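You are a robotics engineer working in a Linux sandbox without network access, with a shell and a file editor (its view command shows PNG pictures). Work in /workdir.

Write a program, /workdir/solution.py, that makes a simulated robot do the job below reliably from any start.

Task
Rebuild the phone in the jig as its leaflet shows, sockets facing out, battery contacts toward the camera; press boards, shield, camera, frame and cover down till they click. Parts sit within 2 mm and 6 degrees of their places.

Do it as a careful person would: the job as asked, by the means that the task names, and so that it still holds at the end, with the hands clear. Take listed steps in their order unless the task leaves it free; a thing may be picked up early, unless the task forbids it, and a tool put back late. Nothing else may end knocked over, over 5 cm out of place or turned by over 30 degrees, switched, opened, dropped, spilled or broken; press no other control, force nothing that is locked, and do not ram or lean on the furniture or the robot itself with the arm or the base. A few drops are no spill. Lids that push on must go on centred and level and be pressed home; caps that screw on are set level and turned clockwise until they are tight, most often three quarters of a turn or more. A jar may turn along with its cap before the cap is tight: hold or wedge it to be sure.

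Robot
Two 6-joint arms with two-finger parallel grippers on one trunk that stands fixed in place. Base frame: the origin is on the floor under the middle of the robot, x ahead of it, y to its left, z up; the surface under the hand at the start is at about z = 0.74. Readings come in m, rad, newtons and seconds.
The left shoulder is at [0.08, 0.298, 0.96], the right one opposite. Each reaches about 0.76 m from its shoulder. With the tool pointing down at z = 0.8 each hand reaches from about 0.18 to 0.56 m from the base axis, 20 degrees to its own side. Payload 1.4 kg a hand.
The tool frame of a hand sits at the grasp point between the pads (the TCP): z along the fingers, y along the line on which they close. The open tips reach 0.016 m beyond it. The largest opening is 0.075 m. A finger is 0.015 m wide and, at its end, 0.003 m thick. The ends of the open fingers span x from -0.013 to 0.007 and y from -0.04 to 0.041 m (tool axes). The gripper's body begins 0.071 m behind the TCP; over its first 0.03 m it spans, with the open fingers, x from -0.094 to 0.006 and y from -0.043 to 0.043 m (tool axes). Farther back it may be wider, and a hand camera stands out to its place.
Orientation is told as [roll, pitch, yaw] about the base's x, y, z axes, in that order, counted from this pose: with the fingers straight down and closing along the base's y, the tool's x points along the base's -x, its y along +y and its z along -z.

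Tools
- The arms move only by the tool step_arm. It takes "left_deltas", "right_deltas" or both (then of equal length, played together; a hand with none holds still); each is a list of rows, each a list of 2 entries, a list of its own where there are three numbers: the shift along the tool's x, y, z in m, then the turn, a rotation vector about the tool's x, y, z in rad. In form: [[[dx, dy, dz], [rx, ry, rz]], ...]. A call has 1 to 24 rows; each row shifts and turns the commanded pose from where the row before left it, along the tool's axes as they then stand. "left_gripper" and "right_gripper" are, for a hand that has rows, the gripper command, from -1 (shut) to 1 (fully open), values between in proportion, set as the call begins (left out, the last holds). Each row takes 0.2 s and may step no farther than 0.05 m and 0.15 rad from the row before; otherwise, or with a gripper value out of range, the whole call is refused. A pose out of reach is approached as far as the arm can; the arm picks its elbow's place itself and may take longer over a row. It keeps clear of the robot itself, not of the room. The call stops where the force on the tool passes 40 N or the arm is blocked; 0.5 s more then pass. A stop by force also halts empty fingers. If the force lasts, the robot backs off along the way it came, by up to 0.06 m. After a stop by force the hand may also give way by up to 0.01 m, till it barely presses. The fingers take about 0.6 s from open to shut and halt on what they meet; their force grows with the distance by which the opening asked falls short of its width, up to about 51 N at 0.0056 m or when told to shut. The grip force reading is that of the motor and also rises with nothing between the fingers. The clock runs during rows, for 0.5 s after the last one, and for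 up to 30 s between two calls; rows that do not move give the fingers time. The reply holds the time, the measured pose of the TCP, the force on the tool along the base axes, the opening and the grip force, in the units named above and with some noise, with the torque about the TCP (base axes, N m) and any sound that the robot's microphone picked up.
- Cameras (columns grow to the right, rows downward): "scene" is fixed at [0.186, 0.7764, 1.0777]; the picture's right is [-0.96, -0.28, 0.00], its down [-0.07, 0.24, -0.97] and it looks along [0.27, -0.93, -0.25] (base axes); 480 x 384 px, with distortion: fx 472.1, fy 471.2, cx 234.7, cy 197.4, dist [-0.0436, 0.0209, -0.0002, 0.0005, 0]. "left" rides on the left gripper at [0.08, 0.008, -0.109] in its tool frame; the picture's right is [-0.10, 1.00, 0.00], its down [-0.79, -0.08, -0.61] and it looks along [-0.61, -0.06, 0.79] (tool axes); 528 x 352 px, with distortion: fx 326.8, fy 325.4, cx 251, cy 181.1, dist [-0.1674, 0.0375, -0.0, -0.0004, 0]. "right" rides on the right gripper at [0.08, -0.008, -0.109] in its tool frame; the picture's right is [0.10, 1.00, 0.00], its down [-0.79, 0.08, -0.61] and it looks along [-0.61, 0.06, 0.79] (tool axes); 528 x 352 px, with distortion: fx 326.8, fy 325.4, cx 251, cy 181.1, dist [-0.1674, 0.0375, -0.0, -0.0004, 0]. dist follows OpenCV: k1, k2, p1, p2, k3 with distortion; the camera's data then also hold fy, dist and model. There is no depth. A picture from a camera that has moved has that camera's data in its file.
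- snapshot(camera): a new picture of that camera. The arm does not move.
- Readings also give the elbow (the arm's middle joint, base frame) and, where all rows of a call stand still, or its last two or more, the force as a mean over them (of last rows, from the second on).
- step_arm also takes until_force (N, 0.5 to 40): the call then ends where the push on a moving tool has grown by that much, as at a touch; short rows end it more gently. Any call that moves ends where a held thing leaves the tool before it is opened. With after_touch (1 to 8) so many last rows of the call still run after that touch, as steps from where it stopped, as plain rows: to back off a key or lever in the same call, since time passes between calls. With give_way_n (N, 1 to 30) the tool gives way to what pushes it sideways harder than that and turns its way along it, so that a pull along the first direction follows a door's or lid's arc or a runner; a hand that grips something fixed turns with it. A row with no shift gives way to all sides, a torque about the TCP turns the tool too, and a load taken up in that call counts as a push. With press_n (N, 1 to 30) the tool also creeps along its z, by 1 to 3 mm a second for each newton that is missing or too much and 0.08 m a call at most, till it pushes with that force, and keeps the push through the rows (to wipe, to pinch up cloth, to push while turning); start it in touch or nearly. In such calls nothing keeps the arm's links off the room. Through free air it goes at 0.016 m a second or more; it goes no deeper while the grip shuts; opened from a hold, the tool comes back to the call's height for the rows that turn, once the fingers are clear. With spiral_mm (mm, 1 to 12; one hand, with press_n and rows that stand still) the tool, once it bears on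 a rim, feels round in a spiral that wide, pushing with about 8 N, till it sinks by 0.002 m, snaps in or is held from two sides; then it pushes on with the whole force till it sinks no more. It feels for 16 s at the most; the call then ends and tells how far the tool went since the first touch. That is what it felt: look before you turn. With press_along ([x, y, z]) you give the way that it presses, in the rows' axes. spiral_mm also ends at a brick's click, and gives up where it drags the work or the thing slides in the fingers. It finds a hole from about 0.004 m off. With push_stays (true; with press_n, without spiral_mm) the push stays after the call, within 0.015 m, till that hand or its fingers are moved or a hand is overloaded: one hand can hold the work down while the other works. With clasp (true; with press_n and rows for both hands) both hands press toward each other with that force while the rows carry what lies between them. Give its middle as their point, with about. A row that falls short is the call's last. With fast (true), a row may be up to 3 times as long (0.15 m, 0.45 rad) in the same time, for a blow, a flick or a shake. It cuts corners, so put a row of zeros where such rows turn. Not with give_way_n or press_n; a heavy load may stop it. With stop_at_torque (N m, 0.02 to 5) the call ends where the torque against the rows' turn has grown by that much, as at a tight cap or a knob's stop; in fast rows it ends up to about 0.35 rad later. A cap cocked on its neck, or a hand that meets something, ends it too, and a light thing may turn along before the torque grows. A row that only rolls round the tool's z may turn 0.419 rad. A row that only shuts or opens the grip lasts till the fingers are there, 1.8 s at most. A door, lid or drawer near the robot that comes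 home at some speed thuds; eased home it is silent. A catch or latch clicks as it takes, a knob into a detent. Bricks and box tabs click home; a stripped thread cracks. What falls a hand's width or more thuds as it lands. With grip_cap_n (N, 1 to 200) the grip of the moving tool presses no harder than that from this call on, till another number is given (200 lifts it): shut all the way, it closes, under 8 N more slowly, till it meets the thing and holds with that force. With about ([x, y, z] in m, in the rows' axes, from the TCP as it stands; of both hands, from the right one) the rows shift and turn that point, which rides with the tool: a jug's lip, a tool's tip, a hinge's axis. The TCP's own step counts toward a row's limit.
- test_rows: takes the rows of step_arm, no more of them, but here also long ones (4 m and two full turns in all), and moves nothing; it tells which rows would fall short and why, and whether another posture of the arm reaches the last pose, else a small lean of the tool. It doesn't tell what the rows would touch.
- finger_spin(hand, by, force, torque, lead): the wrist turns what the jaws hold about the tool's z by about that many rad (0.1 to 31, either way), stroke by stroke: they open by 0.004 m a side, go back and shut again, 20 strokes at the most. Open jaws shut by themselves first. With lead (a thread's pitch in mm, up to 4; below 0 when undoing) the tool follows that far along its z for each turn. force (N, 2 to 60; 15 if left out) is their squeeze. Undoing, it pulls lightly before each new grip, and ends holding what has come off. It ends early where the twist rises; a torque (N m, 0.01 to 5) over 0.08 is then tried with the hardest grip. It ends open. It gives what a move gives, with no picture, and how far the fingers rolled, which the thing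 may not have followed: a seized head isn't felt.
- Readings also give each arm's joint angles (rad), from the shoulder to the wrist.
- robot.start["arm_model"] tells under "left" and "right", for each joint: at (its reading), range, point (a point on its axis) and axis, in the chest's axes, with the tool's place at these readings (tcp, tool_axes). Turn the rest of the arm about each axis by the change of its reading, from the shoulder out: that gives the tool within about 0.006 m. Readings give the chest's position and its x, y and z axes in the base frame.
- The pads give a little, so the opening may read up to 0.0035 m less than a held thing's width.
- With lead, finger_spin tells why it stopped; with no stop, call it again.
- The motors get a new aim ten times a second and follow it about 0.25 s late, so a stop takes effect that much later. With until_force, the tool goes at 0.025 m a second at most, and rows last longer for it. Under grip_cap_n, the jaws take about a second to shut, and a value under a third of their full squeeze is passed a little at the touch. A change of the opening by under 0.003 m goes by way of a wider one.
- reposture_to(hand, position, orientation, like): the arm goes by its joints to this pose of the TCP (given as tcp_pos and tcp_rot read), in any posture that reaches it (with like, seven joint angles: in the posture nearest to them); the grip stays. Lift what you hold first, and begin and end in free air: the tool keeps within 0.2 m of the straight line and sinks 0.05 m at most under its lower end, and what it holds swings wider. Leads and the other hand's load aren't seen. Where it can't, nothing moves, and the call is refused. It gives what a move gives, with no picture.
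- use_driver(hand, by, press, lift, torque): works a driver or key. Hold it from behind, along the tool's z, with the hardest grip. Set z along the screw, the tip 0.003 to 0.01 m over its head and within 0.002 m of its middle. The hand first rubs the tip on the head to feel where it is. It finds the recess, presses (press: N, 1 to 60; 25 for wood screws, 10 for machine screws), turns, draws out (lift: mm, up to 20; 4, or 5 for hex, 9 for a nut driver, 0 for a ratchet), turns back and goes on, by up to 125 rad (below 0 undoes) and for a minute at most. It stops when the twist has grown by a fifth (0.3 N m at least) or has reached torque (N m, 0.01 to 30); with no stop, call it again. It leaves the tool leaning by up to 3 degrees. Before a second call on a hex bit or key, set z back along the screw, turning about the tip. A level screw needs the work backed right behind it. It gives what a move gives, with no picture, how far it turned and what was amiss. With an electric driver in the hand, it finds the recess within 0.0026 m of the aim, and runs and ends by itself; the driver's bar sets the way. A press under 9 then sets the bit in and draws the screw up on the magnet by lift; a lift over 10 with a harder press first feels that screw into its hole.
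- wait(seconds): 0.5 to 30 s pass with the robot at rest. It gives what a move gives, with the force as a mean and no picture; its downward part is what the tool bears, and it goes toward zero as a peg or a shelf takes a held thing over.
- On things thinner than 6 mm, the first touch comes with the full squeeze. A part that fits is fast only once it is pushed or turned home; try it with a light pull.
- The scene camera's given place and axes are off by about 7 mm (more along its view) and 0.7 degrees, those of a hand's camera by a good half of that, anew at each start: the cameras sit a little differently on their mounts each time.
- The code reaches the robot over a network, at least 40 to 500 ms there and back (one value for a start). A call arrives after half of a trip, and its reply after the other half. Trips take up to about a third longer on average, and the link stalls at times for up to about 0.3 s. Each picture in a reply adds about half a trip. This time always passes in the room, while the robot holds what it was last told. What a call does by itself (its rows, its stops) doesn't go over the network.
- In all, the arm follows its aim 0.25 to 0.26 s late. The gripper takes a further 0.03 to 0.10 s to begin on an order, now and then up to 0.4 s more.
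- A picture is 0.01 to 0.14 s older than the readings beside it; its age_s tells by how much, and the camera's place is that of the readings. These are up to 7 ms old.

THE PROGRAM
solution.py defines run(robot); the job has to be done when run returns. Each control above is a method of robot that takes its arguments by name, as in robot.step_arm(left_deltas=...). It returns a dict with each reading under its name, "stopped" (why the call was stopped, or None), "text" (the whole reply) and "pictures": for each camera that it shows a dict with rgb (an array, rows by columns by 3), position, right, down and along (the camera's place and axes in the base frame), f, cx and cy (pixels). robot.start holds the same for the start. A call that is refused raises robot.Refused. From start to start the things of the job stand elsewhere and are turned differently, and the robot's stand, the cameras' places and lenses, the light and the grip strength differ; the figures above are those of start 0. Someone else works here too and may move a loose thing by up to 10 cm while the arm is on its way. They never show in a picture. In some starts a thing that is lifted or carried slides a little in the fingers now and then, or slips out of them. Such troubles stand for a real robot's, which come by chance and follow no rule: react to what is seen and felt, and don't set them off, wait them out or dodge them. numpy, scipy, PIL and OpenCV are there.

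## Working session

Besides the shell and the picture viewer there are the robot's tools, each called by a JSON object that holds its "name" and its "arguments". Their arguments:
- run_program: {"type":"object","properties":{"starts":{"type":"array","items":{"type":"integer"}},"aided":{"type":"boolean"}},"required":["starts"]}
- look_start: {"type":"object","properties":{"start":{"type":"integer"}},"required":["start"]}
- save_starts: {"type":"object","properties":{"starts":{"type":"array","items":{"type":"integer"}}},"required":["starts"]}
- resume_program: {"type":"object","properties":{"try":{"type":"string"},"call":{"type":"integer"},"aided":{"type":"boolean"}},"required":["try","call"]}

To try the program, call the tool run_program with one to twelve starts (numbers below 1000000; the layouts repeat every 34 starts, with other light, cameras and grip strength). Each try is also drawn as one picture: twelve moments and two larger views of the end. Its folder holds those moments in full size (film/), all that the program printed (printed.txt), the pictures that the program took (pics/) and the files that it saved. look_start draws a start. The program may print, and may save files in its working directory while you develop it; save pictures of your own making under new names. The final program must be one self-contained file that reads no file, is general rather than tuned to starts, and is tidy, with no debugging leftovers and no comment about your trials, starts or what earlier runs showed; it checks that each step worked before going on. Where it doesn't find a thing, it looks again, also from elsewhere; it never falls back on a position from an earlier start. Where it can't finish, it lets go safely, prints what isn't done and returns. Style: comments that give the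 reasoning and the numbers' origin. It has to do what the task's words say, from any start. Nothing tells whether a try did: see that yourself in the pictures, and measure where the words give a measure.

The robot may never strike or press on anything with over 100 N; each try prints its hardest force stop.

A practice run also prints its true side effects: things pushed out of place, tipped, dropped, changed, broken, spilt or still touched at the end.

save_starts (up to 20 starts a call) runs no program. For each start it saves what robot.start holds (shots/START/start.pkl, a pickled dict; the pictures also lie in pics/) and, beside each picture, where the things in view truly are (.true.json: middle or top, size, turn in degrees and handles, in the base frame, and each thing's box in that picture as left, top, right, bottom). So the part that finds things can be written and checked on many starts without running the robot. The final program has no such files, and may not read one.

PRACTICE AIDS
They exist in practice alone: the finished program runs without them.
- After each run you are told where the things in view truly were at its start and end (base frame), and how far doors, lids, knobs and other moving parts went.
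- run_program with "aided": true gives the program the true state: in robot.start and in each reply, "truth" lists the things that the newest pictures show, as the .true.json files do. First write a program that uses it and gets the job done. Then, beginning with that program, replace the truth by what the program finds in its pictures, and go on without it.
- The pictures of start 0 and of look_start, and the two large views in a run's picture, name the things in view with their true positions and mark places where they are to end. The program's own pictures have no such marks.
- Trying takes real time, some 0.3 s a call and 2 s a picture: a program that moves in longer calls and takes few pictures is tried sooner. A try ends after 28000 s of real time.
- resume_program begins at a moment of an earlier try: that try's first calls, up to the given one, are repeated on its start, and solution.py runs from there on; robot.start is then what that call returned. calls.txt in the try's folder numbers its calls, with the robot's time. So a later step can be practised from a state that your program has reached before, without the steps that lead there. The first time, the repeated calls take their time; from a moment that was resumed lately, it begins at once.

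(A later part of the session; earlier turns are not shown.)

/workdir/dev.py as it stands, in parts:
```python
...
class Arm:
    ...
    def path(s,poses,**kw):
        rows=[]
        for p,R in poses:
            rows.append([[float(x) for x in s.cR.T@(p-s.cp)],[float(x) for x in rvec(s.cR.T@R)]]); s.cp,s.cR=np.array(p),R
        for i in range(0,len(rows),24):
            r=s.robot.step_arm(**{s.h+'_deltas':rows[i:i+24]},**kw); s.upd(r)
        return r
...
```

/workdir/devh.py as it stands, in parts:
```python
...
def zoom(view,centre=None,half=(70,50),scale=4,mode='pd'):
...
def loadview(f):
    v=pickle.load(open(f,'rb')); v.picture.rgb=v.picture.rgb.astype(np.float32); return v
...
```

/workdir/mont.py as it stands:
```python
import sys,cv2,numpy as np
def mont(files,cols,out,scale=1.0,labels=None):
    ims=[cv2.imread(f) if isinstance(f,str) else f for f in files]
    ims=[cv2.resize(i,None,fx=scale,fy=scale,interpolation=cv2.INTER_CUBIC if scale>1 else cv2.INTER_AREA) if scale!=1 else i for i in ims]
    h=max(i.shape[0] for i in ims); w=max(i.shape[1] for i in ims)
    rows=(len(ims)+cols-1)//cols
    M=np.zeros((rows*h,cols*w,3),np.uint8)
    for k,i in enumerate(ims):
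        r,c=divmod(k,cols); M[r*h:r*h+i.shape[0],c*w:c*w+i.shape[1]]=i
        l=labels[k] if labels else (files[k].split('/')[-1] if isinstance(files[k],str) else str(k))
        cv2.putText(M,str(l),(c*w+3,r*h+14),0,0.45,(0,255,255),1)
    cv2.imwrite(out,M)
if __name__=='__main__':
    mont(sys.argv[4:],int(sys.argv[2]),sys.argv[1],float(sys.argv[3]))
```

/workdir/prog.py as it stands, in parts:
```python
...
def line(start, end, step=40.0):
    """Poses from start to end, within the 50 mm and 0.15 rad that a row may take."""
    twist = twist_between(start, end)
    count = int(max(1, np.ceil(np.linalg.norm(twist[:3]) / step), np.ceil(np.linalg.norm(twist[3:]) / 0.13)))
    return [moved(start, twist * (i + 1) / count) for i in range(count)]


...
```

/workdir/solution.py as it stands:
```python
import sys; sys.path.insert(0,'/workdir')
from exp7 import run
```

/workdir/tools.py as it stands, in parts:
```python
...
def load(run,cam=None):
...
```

```bash
cd /workdir; grep -v '^$\|^ look\|^  creep' runs/021_start41/printed.txt | cut -c1-150 | head -190
```

```text
 sight[3] left jig True (array([539.98, -14.6 , 764.  ]), np.float64(-89.2))
 sight[3] left white board True (array([529.87, 121.13, 740.  ]), np.float64(-86.1))
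 sight[3] left grey board False 
 sight[6] right grey board True (array([ 477.36, -166.45,  740.  ]), np.float64(-107.5))
===== logic board 6 24.6
left 0 35
picked[18] tip [-0.03 -0.41  2.16] rot [-0.54  0.04  0.21] 15.0
hover[28]  edge [ 0.   0.3  2.3 -0.6 -0.   0.4] F [-1.3  2.1  1.6] gap 15.0
   TRUTH logic board [0.533, -0.002, 0.772] -90.0 1 [0.77, 0.775] chassis [0.523, -0.002, 0.767] -90.0
CHECKPOINT 0h call 28 t=54.9 real=65
   [31] stopped=None ['heard: snap']
push[32] [0.  0.  1.5] edge [ 0.2 -0.7 -0.1 -0.8  0.1  0.3] F [-1.   1.   3.5] gap 15.0
land[32]  edge [ 0.2 -0.7 -0.1 -0.8  0.1  0.3] F [-1.   1.   3.5] gap 15.0
touch_look[33]  edge [ 0.1 -0.3  0.6 -0.7  0.1  0.3] F [-1.   1.   3.5] gap 15.0
   TRUTH logic board [0.532, -0.002, 0.77] -90.0 0 [0.768, 0.773] chassis [0.523, -0.002, 0.767] -90.0
touch_look[34]  edge [ 0.1 -0.4  0.6 -0.7  0.1  0.3] F [-1.   1.   3.5] gap 15.0
   TRUTH logic board [0.532, -0.002, 0.77] -90.0 0 [0.768, 0.773] chassis [0.523, -0.002, 0.767] -90.0
push[35] [0.  0.  0.5] edge [ 0.1  0.   1.  -0.7  0.2  0.5] F [0.  0.4 4.2] gap 15.0
INSPECT[39] logic board [ 0.16 -0.29  0.48  0.01  0.18  0.58] sd [0.1 0.5 0.3 0.2 0.3 0.2] clicked True
   TRUTH logic board [0.532, -0.002, 0.77] -90.0 0 [0.768, 0.772] chassis [0.523, -0.002, 0.767] -90.0
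CHECKPOINT 0e call 39 t=65.3 real=81
===== shield 39 65.3
left 0 30
picked[54] tip [-0.02 -1.74  0.2 ] rot [ 1.2  -0.08 -0.56] 19.8
hover[66]  edge [-0.4 -0.5  2.9  0.2 -0.4 -0. ] F [-2.7  2.2  0.5] gap 19.8
   TRUTH shield [0.547, 0.01, 0.773] -89.0 1 [0.772, 0.775] chassis [0.523, -0.002, 0.767] -90.0
CHECKPOINT 1h call 66 t=90.3 real=111
   [70] stopped=None ['heard: snap']
push[73] [0.  0.  1.5] edge [-0.3  0.   0.1  0.3 -0.2 -0. ] F [-0.2  0.9  6.2] gap 19.8
land[73]  edge [-0.3  0.   0.1  0.3 -0.2 -0. ] F [-0.2  0.9  6.2] gap 19.8
touch_look[74]  edge [ 0.1 -0.4  0.6  0.4 -0.1  0. ] F [-0.2  0.9  6.2] gap 19.8
   TRUTH shield [0.547, 0.009, 0.771] -89.0 0 [0.77, 0.773] chassis [0.523, -0.002, 0.767] -90.0
touch_look[75]  edge [ 0.1 -0.4  0.6  0.5 -0.1  0.1] F [-0.2  0.9  6.2] gap 19.8
   TRUTH shield [0.547, 0.009, 0.771] -89.0 0 [0.77, 0.773] chassis [0.523, -0.002, 0.767] -90.0
push[76] [0.  0.  0.5] edge [ 0.5 -0.6  0.8  0.5 -0.   0.1] F [-3.4  2.   3.5] gap 19.8
INSPECT[80] shield [ 0.14  0.49  0.17  0.82 -0.86 -0.09] sd [0.2 0.7 0.5 0.7 1.1 1.2] clicked True
   TRUTH shield [0.546, 0.009, 0.771] -89.0 0 [0.77, 0.773] chassis [0.523, -0.002, 0.767] -90.0
CHECKPOINT 1e call 80 t=104.2 real=135
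===== camera 80 104.2
left 0 35
picked[105] tip [-0.04  1.6   2.61] rot [-0.   -0.39 -0.25] 10.8
hover[116]  edge [-0.1  0.7  3.2  5.6  0.4  0.3] F [-1.9  2.   1.7] gap 10.8
   TRUTH camera [0.569, -0.001, 0.775] -90.0 5 [0.771, 0.78] chassis [0.523, -0.002, 0.767] -90.0
CHECKPOINT 2h call 116 t=139.6 real=181
push[119] [0.  0.  1.5] edge [ 0.5  1.  -1.1  5.7  0.2  0.3] F [-1.4  1.5  3. ] gap 10.8
land[119]  edge [ 0.5  1.  -1.1  5.7  0.2  0.3] F [-1.4  1.5  3. ] gap 10.8
touch_look[120]  edge [ 0.3  0.8 -0.7  5.8  0.4  0.6] F [-1.4  1.5  3. ] gap 10.8
push[121] [ 0.  -1.2  1.5] edge [ 0.9  0.  -1.   5.6  0.4  0.5] F [-0.6  0.9  3.7] gap 10.8
touch_look[122]  edge [ 0.6  0.4 -0.7  5.7  0.5  0.7] F [-0.6  0.9  3.7] gap 10.8
push[123] [-0.7 -2.5  1.5] edge [ 0.5 -0.4 -1.3  5.6  0.7  0.7] F [-1.5  1.9  4.3] gap 10.8
touch_look[124]  edge [ 0.4 -0.1 -0.8  5.6  0.8  0.9] F [-1.5  1.9  4.3] gap 10.8
   TRUTH camera [0.568, -0.002, 0.771] -90.0 5 [0.767, 0.775] chassis [0.523, -0.002, 0.767] -90.0
push[126] [ 0 -1  3] edge [-0.1  0.4 -0.6  5.6  0.7  1. ] F [-2.3  1.6  3.7] gap 10.8
push[127] [ 0.  -1.   4.5] edge [ 0.4  0.1 -1.2  5.6  0.7  1. ] F [-1.   1.5  4.4] gap 10.8
push[128] [ 0 -1  6] edge [ 0.1  0.2 -1.9  5.6  0.5  1. ] F [-1.5  1.1  7.9] gap 10.8
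   [129] stopped=None ['heard: snap']
push[129] [ 0 -1  8] edge [ 0.3 -0.4 -2.3  5.4  0.6  0.9] F [ 1.  -0.8  7.6] gap 10.8
touch_look[130]  edge [ 0.7  0.1 -1.   5.6  0.6  1. ] F [ 1.  -0.8  7.6] gap 10.8
   TRUTH camera [0.569, -0.002, 0.771] -90.0 5 [0.767, 0.775] chassis [0.523, -0.002, 0.767] -90.0
push[131] [0.  0.  0.5] edge [-0.9  2.7  2.   6.   0.8  1.5] F [-2.3  3.   0.9] gap 10.8
INSPECT[135] camera [ 0.11 -0.27  0.07 -0.7   0.4  -0.51] sd [0.3 0.9 0.4 1.4 1.9 2.2] clicked True
   TRUTH camera [0.569, -0.002, 0.771] -89.0 0 [0.767, 0.775] chassis [0.523, -0.002, 0.767] -90.0
CHECKPOINT 2e call 135 t=160.9 real=220
===== buzzer 135 160.9
right 0 35
 sight[138] right white board True (array([529.87, 121.13, 740.  ]), np.float64(-86.1))
Traceback (most recent call last):
  File "/workdir/exp7.py", line 39, in run
    for i in range(10): one(R,J,i)
                        ~~~^^^^^^^
  File "/workdir/exp7.py", line 34, in one
    J.pick(g); J.hover(g.arm,part); tr(R,part); checkpoint(R,J,f'{i}h')
    ~~~~~~^^^
  File "/workdir/exp7.py", line 9, in g
    try: return f(self,*a,**k)
                ~^^^^^^^^^^^^^
  File "/workdir/prog.py", line 1142, in pick
    raise Trouble(f"no good hold of the {part.name}")
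prog.Trouble: no good hold of the buzzer
```

```bash
cd /workdir; grep -v '^$' runs/021_start41/printed.txt | sed -n '/===== buzzer/,$p' | cut -c1-200 | head -24; grep '^ look' runs/021_start41/printed.txt | awk '{print $3}' | tr '\n' ' '; python3 - <<'EOF'
import sys,glob; sys.path.insert(0,'/workdir')
from devh import *
from mont import mont
fs=sorted(glob.glob('/workdir/runs/021_start41/z/*.pkl')); fs=[f for f in fs if int(f[-7:-4])>135][:4]
ims=[];ls=[]
for f in fs:
    v=loadview(f); ims.append(zoom(v,None,(150,80),1.6,'pd')); ls.append(f[-7:-4])
mont(ims,2,'/workdir/v/a.png',0.8,labels=ls)
EOF
```

```text
===== buzzer 135 160.9
right 0 35
 sight[138] right white board True (array([529.87, 121.13, 740.  ]), np.float64(-86.1))
 look[140] r 0.2s q0.76 d [-3.   6.7 -1.9  0.2  0.5  0.1] sd [2.3 2.8 2.3] whi0.73 buz0.74 ear0.89 por0.81 fin0.72
  creep[142] True (0.8 -2.6 0.2) (-0.7 -0.4 1.0) rot [-0.2  0.1 -0. ]
 look[143] r 0.2s q0.69 d [1.6 0.9 0.1 0.  0.2 0.1] sd [0.9 0.9 0.8] whi0.65 buz0.70 ear0.90 por0.66 spe0.78 fin0.65
  creep[145] True (-1.5 1.2 8.2) (-0.2 1.8 4.3) (-0.4 0.1 0.5) rot [-0.9  0.2  0.1]
 look[147] r 0.7s q0.68 d [ 0.2  0.   0.1  0.1  0.  -0. ] sd [0.3 0.3 0.3] whi0.65 buz0.21 ear0.88 por0.69 spe0.80 fin0.67
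  creep[159] True (-0.8 1.2 1.6) (-0.4 0.0 0.8) (-0.7 -0.0 0.9) (0.6 0.7 1.5) (0.8 1.0 1.3) (0.0 0.6 1.5) (0.1 0.7 1.7) (0.2 0.1 -1.0) (0.2 -0.2 -1.1) (0.2 -0.2 -1.2) (-0.5 -0.5 -1.3) (-0.5 0.9 -0.4) 
 look[161] r 0.7s q0.66 d [ 1.9 -2.6 -0.4 -0.  -0.  -0.2] sd [0.3 0.3 0.3] whi0.63 buz0.17 ear0.88 por0.64 spe0.79 fin0.68
  creep[172] True (4.4 2.5 -1.1) (3.0 2.8 -0.2) (2.2 1.6 -1.0) (0.2 0.3 -0.5) (0.3 -0.1 -0.7) (0.2 -0.2 -0.7) (0.3 -0.2 -0.9) (0.7 -0.9 -2.3) (-0.1 -1.1 -1.3) (-0.1 -1.4 -1.7) (-0.6 -0.5 -0.2) rot [-0
 look[174] r 0.7s q0.68 d [ 0.9 -0.9  0.1 -0.   0.  -0.1] sd [0.3 0.3 0.3] whi0.65 buz0.19 ear0.89 por0.66 spe0.82 fin0.67
  creep[179] True (-1.5 0.7 2.7) (-0.5 1.0 0.7) (-0.5 -0.4 0.6) (-0.0 -0.0 0.6) (-0.3 -0.2 0.4) rot [-0.5 -0.4 -0.2]
 look[181] r 0.5s q0.65 d [ 0.4 -0.8 -0.2 -0.   0.  -0. ] sd [0.3 0.3 0.3] whi0.62 buz0.08 ear0.87 por0.67 spe0.80 fin0.06
  creep[190] True (-1.0 -1.7 -1.9) (-0.2 -1.3 -2.0) (0.3 -0.8 -1.3) (0.3 -0.7 -1.2) (0.4 -0.5 -1.0) (-0.5 1.2 1.9) (0.1 1.9 1.3) (-1.6 0.8 1.0) (0.5 -0.5 0.2) rot [-0.5 -0.5 -0.2]
 look[192] r 0.7s q0.68 d [ 0.6 -0.4  0.3  0.   0.   0. ] sd [0.3 0.3 0.3] whi0.65 buz0.14 ear0.89 por0.67 spe0.81 fin0.70
Traceback (most recent call last):
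  File "/workdir/exp7.py", line 39, in run
    for i in range(10): one(R,J,i)
                        ~~~^^^^^^^
  File "/workdir/exp7.py", line 34, in one
    J.pick(g); J.hover(g.arm,part); tr(R,part); checkpoint(R,J,f'{i}h')
    ~~~~~~^^^
  File "/workdir/exp7.py", line 9, in g
0.2s 0.3s 0.3s 0.3s 0.2s 0.2s 0.3s 0.3s 0.3s 0.1s 0.2s 0.2s 0.2s 0.2s 0.3s 0.3s 0.3s 0.3s 0.2s 0.2s 0.3s 0.2s 0.2s 0.3s 0.3s 0.3s 0.3s 0.3s 0.3s 0.3s 0.2s 0.2s 0.7s 0.7s 0.7s 0.5s 0.7s 
```

View /workdir/v/a.png

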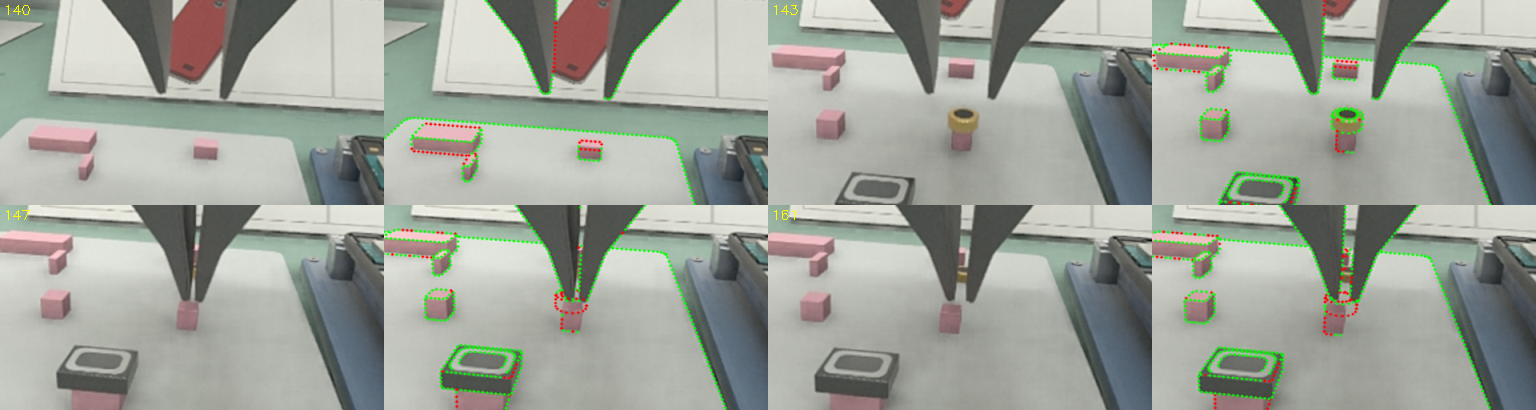

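```bash
cd /workdir; cat > exp4.py <<'EOF'
from devh import *
def show(r,tag):
    for t in r['truth']:
        if 'buzzer' in t['name']: print(tag,t)
def run(robot):
    r=robot.snapshot(camera='right'); show(r,'before'); im=r['pictures']['right']['rgb']
    cv2.imwrite('b0.png',np.array(im)[::-1,::-1,::-1])
    r=robot.step_arm(right_deltas=[[[0,0,0],[0,0,0]]],right_gripper=-1,grip_cap_n=20); print(r['text'][-300:])
    r=robot.snapshot(camera='right'); show(r,'after'); cv2.imwrite('b1.png',np.array(r['pictures']['right']['rgb'])[::-1,::-1,::-1])
EOF
printf "import sys; sys.path.insert(0,'/workdir')\nfrom exp4 import run\n" > solution.py; sed -n 140,148p runs/021_start41/calls.txt
```

```text
140 177.2 s snapshot
141 179.2 s step_arm
142 180.0 s step_arm
143 180.1 s snapshot
144 181.4 s step_arm
145 182.2 s step_arm
146 183.1 s step_arm
147 183.2 s snapshot
148 185.2 s step_arm
```

{"name": "resume_program", "arguments": {"try": "021_start41", "call": 145, "aided": true}}

```text
start 41: the program ran to its end; ended at 184 s after 3 calls; force stops 0; side effects: ph motor is still touched; picture: runs/022_start41/film.png
truly, at the start (base frame, m): blue earphone socket middle [0.509, 0.185, 0.756], turned -87.0 degrees; round gold buzzer motor middle [0.514, 0.089, 0.756], turned -87.0 degrees; black ringer speaker middle [0.467, 0.105, 0.756], turned -87.0 degrees; slim black battery middle [0.395, -0.159, 0.757], turned -19.0 degrees; teal logic board middle [0.563, 0.177, 0.756], turned -87.0 degrees; silver shield cover middle [0.584, 0.098, 0.753], turned -87.0 degrees; square camera module middle [0.512, 0.137, 0.758], turned -87.0 degrees; green port board middle [0.464, 0.168, 0.756], turned -87.0 degrees; white middle frame middle [0.507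, -0.15, 0.755], turned -109.0 degrees; red back cover middle [0.475, -0.236, 0.755], turned -109.0 degrees; grey parts board middle [0.466, -0.184, 0.749], turned -109.0 degrees; cracked display middle [0.453, 0.403, 0.756], turned -90.0 degrees; stripped grey chassis middle [0.523, -0.002, 0.767], turned -90.0 degrees; black spares board middle [0.453, 0.403, 0.747], turned -90.0 degrees; white parts board middle [0.526, 0.129, 0.747], turned -87.0 degrees; red scrap tray middle [0.578, 0.388, 0.75], turned -90.0 degrees
truly, at the end (base frame, m): blue earphone socket middle [0.509, 0.185, 0.756], turned -87.0 degrees; round gold buzzer motor middle [0.514, 0.088, 0.756], turned -87.0 degrees; black ringer speaker middle [0.467, 0.105, 0.756], turned -87.0 degrees; slim black battery middle [0.395, -0.159, 0.757], turned -19.0 degrees; teal logic board middle [0.532, -0.002, 0.77], turned -90.0 degrees; silver shield cover middle [0.546, 0.009, 0.771], turned -89.0 degrees; square camera module middle [0.569, -0.002, 0.771], turned -89.0 degrees; green port board middle [0.464, 0.168, 0.756], turned -87.0 degrees; white middle frame middle [0.507, -0.15, 0.755], turned -109.0 degrees; red back cover middle [0.475, -0.236, 0.755], turned -109.0 degrees; white parts board middle [0.526, 0.129, 0.747], turned -87.0 degrees; stripped grey chassis middle [0.523, -0.002, 0.767], turned -90.0 degrees; phone rebuild leaflet middle [0.765, 0.022, 0.873], turned -85.0 degrees; grey parts board middle [0.466, -0.184, 0.749], turned -109.0 degrees; cracked display middle [0.453, 0.403, 0.756], turned -90.0 degrees; black spares board middle [0.453, 0.403, 0.747], turned -90.0 degrees
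before {'name': 'round gold buzzer motor', 'centre': [0.514, 0.089, 0.756], 'size': [0.011, 0.011, 0.005], 'yaw': -87.0, 'tilt': 0, 'foot_top_z': [0.754, 0.759]}
0.0097
right_finger_force: 29.6
right_joint angles: [0.78, 1.143, 0.0, 0.929, 0.527, 1.904, 0.607]
right_elbow: [0.2451, -0.1169, 1.07]
right joints allow a turn about the tool's z of: [1.396, -2.618]
chest position: [0.0, -0.0, 0.9601]
chest axes: [[1.0, 0.0, 0.0], [0.0, 1.0, 0.0], [0.0, 0.0, 1.0]]
after {'name': 'round gold buzzer motor', 'centre': [0.514, 0.088, 0.756], 'size': [0.011, 0.011, 0.005], 'yaw': -87.0, 'tilt': 1, 'foot_top_z': [0.754, 0.759]}
```

```bash
cd /workdir; cat > u7.py <<'EOF'
import pickle,numpy as np,cv2
np.set_printoptions(precision=1,suppress=True,linewidth=200)
m,L=pickle.load(open('runs/021_start41/joints.pkl','rb'))
W,H=400,300; im=np.full((2*H,3*W,3),255,np.uint8)
for j in range(6):
    ox,oy=(j%3)*W,(j//3)*H; sx=[12,4,5,6,6,8][j]; sy=8
    cv2.line(im,(ox,oy+H//2),(ox+W,oy+H//2),(200,200,200)); cv2.line(im,(ox+W//2,oy),(ox+W//2,oy+H),(200,200,200))
    for t in range(-40,41,10): cv2.putText(im,str(t),(int(ox+W/2+t*sx-8),oy+H-5),0,0.35,(0,0,0)) if abs(t*sx)<W/2 else 0
    for t in (-10,10): cv2.line(im,(ox+W//2-5,oy+H//2+t*sy),(ox+W//2+5,oy+H//2+t*sy),(0,0,0))
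    cv2.rectangle(im,(ox,oy),(ox+W,oy+H),(0,0,0)); cv2.putText(im,f'j{j}',(ox+5,oy+15),0,0.5,(0,0,0))
    for n,side,fn,rows,c0,q0,c1,q1,F in L:
        if fn not in('creep','grip'): continue
        x=1000*(c1-q0)[j]; y=1000*(q1-q0)[j]
        p=(int(ox+W/2+np.clip(x*sx,-W/2+2,W/2-2)),int(oy+H/2-np.clip(y*sy,-H/2+2,H/2-2)))
        cv2.circle(im,p,3 if fn=='grip' else 2,(255,0,0) if side=='left' else (0,0,255),1 if fn=='grip' else -1)
cv2.imwrite('v/a.png',im)
for n,side,fn,rows,c0,q0,c1,q1,F in L:
    if 81<=n<=104: print(n,fn[:5],'dc',1000*(c1-c0),'dq',1000*(q1-q0),'lag',1000*(c1-q1))
EOF
python3 u7.py
```

```text
81 trave dc [-189.5 -414.9  788.2 -508.5  -42.7 -156. ] dq [-184.  -416.4  760.2 -484.3  -35.1 -146.4] lag [ -6.4 -18.3  13.7 -14.2  -7.7  -8.3]
83 shift dc [ -10.2   59.6   50.5 -130.3   -6.    -4.5] dq [  -7.7   30.1   51.7 -126.7   -3.4   -3.3] lag [ -8.8  11.3  12.4 -17.8 -10.2  -9.5]
84 move dc [ -1.8  29.3   4.  -13.3  -2.    1.2] dq [ -3.8  30.9  12.6 -23.3  -3.5  -0.9] lag [-6.9  9.8  3.8 -7.8 -8.8 -7.3]
85 move dc [ 0.6  5.5 -1.7 -5.1 -0.9 -0.5] dq [ 0.7  4.5  0.4 -3.9 -0.   0.9] lag [-7.  10.8  1.7 -9.  -9.6 -8.7]
87 move dc [ -0.7  14.8   3.8 -15.8  -4.9   0.8] dq [ -1.8  11.1   3.2 -23.6  -8.2  -4. ] lag [-5.9 14.5  2.3 -1.2 -6.3 -4. ]
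88 move dc [ 0.5  6.8  2.5 -3.   1.  -0.6] dq [ 0.2  8.2 -1.3  3.3  0.   1.6] lag [-5.7 13.1  6.1 -7.5 -5.4 -6.1]
89 move dc [ 0.8  2.1  0.  -2.6  2.7 -1.9] dq [-0.2  0.1  0.3 -0.5 -0.1 -0.2] lag [-4.6 15.   5.9 -9.6 -2.6 -7.8]
90 move dc [ 0.9  1.9 -0.  -2.5  2.7 -1.8] dq [ 0.8  5.2  1.7 -4.4  0.2 -1.9] lag [-4.5 11.8  4.2 -7.7 -0.1 -7.7]
91 move dc [ 0.9 -1.7 -1.3 -0.4  4.3 -0.9] dq [-0.4  0.2 -1.5  1.7  0.9  1.3] lag [-3.1  9.8  4.4 -9.8  3.4 -9.9]
92 move dc [ 1.2 -1.4 -1.4 -0.2  3.5 -1.7] dq [ 0.2 -0.1  0.5 -7.1  2.5 -1. ] lag [ -2.1   8.6   2.6  -2.9   4.4 -10.6]
93 move dc [ 1.4 -1.5 -0.5  3.2  2.4 -1.3] dq [ 1.9 -0.  -0.9  1.7  1.3 -7.1] lag [-2.5  7.   3.  -1.4  5.5 -4.8]
94 move dc [ 0.4 -1.3 -0.4  2.8  2.6  4.5] dq [ 0.9 -0.1  1.7 -0.8  6.8  0.9] lag [-3.   5.9  0.9  2.2  1.3 -1.2]
95 move dc [ 0.6 -1.4 -0.8  2.  -0.3  4.7] dq [-0.3 -0.2  0.5 -0.8 -1.3 -2. ] lag [-2.2  4.7 -0.3  5.1  2.3  5.4]
96 move dc [ 0.6 -1.4 -0.8  2.1  0.2  5.9] dq [-0.4 -0.7 -0.3  1.3  1.   5.4] lag [-1.1  4.  -0.8  6.   1.5  5.9]
97 grip dc [-2.2 -2.2 -0.  -1.4 -3.9 -3. ] dq [ 0.2 -0.2 -0.5 -0.8 -0.8  0.5] lag [-3.6  2.  -0.3  5.3 -1.6  2.4]
99 grip dc [-1.  -1.2 -0.3 -1.1 -2.3 -1.3] dq [-0.6  0.9 -2.   6.8  0.3  3.6] lag [-4.1 -0.1  1.4 -2.6 -4.2 -2.5]
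100 move dc [-1.1  0.1 -2.3 -5.2 -1.8 -1.7] dq [-3.  -1.3  1.4 -2.2 -4.8 -2.1] lag [-2.2  1.3 -2.3 -5.6 -1.2 -2. ]
101 move dc [ 0.1  0.5 -2.1 -5.1 -1.2 -1.1] dq [ 1.7  0.6  0.3 -4.2  3.1  1.2] lag [-3.9  1.2 -4.8 -6.6 -5.5 -4.4]
102 move dc [-0.5  0.1 -1.9 -3.  -1.6 -1.9] dq [-1.   1.7 -5.   1.  -2.6 -2.2] lag [ -3.4  -0.4  -1.7 -10.7  -4.6  -4.1]
103 grip dc [-1.9  0.1  2.6  4.  -4.3 -2.2] dq [-0.5 -1.2  1.  -2.9 -1.7 -0.4] lag [-4.8  0.8 -0.1 -3.8 -7.2 -5.8]
```

View /workdir/v/a.png

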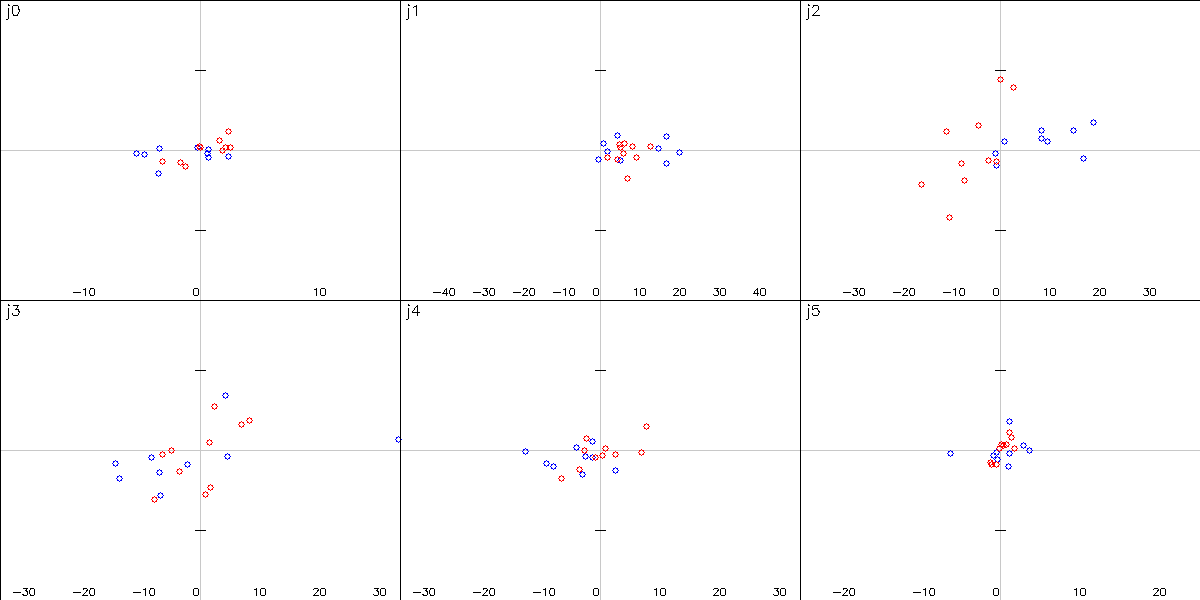

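```bash
cd /workdir; sed -i "s/if fn not in('creep','grip'): continue/if fn not in('move','grip'): continue/; s/if 81<=n<=104/if 143<=n<=149 or fn=='grip' and n<140/" u7.py; python3 u7.py
```

```text
16 grip dc [-0.7 -6.4 -3.3  4.   0.4 -2.1] dq [-0.9 -1.4  2.4 -5.7 -1.  -0.1] lag [ 3.2  6.4  5.8 -0.9 -0.4  3.8]
36 grip dc [-1.1 -4.1  2.6 -3.   0.6 -3. ] dq [-1.   0.1  2.4 -1.7 -2.6 -2.1] lag [  1.6  14.4  12.2 -12.4   5.1   3.2]
52 grip dc [-1.4 -6.8 -2.5  4.   3.5 -3. ] dq [-3.   1.9  1.  -0.9 -3.1 -1.2] lag [-0.5  2.5  8.5 -7.2  0.2  0.9]
77 grip dc [-0.9 -5.6  1.7  4.   3.2 -0.7] dq [ 0.1 -1.6  3.4 -3.5  1.1 -0.5] lag [ 0.6 18.2 15.3 -9.9 -2.4  1.6]
97 grip dc [-2.2 -2.2 -0.  -1.4 -3.9 -3. ] dq [ 0.2 -0.2 -0.5 -0.8 -0.8  0.5] lag [-3.6  2.  -0.3  5.3 -1.6  2.4]
99 grip dc [-1.  -1.2 -0.3 -1.1 -2.3 -1.3] dq [-0.6  0.9 -2.   6.8  0.3  3.6] lag [-4.1 -0.1  1.4 -2.6 -4.2 -2.5]
103 grip dc [-1.9  0.1  2.6  4.  -4.3 -2.2] dq [-0.5 -1.2  1.  -2.9 -1.7 -0.4] lag [-4.8  0.8 -0.1 -3.8 -7.2 -5.8]
125 grip dc [-1.7 -9.  -3.5 -4.   5.  -1.6] dq [-0.4 -0.3 -1.1  1.3 -0.2 -0.3] lag [  1.   20.1  17.8  49.3 -12.2  -0.1]
132 grip dc [ 1.7  9.1  2.4  4.1 -3.7 -1.2] dq [ 0.3  1.6  1.4 -1.8 -2.  -0.7] lag [-0.5 14.9  6.9 -0.2 -5.6 -0.1]
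144 move dc [-2.6  7.2  7.7 -6.9 -6.3  4.4] dq [ -3.4   3.6   8.  -11.5  -3.3   0.7] lag [-4.7 21.4 -9.8  5.9 -5.5 -3.2]
145 move dc [ 0.6  3.6  4.1 -2.1 -2.2  1.8] dq [ 0.8  5.5  1.9 -1.4 -4.3  0.8] lag [-4.9 19.6 -7.5  5.1 -3.4 -2.2]
146 grip dc [ 1.8 -6.9 -3.2  3.2  3.7  1.1] dq [-1.4  0.5  2.3  3.6 -0.7 -1.9] lag [ -1.7  12.2 -13.    4.7   1.1   0.8]
148 grip dc [ 1.7 -3.  -2.8 -2.9  1.5 -0.4] dq [ 0.4 -0.9 -4.3 -4.7 -0.6  0.5] lag [ -0.4  10.1 -11.5   6.5   3.2  -0.2]
149 move dc [1.3 1.2 1.9 1.  3.5 0. ] dq [ 0.6  4.2 -7.9 11.2 -0.6  1. ] lag [ 0.3  7.1 -1.7 -3.7  7.3 -1.2]
```

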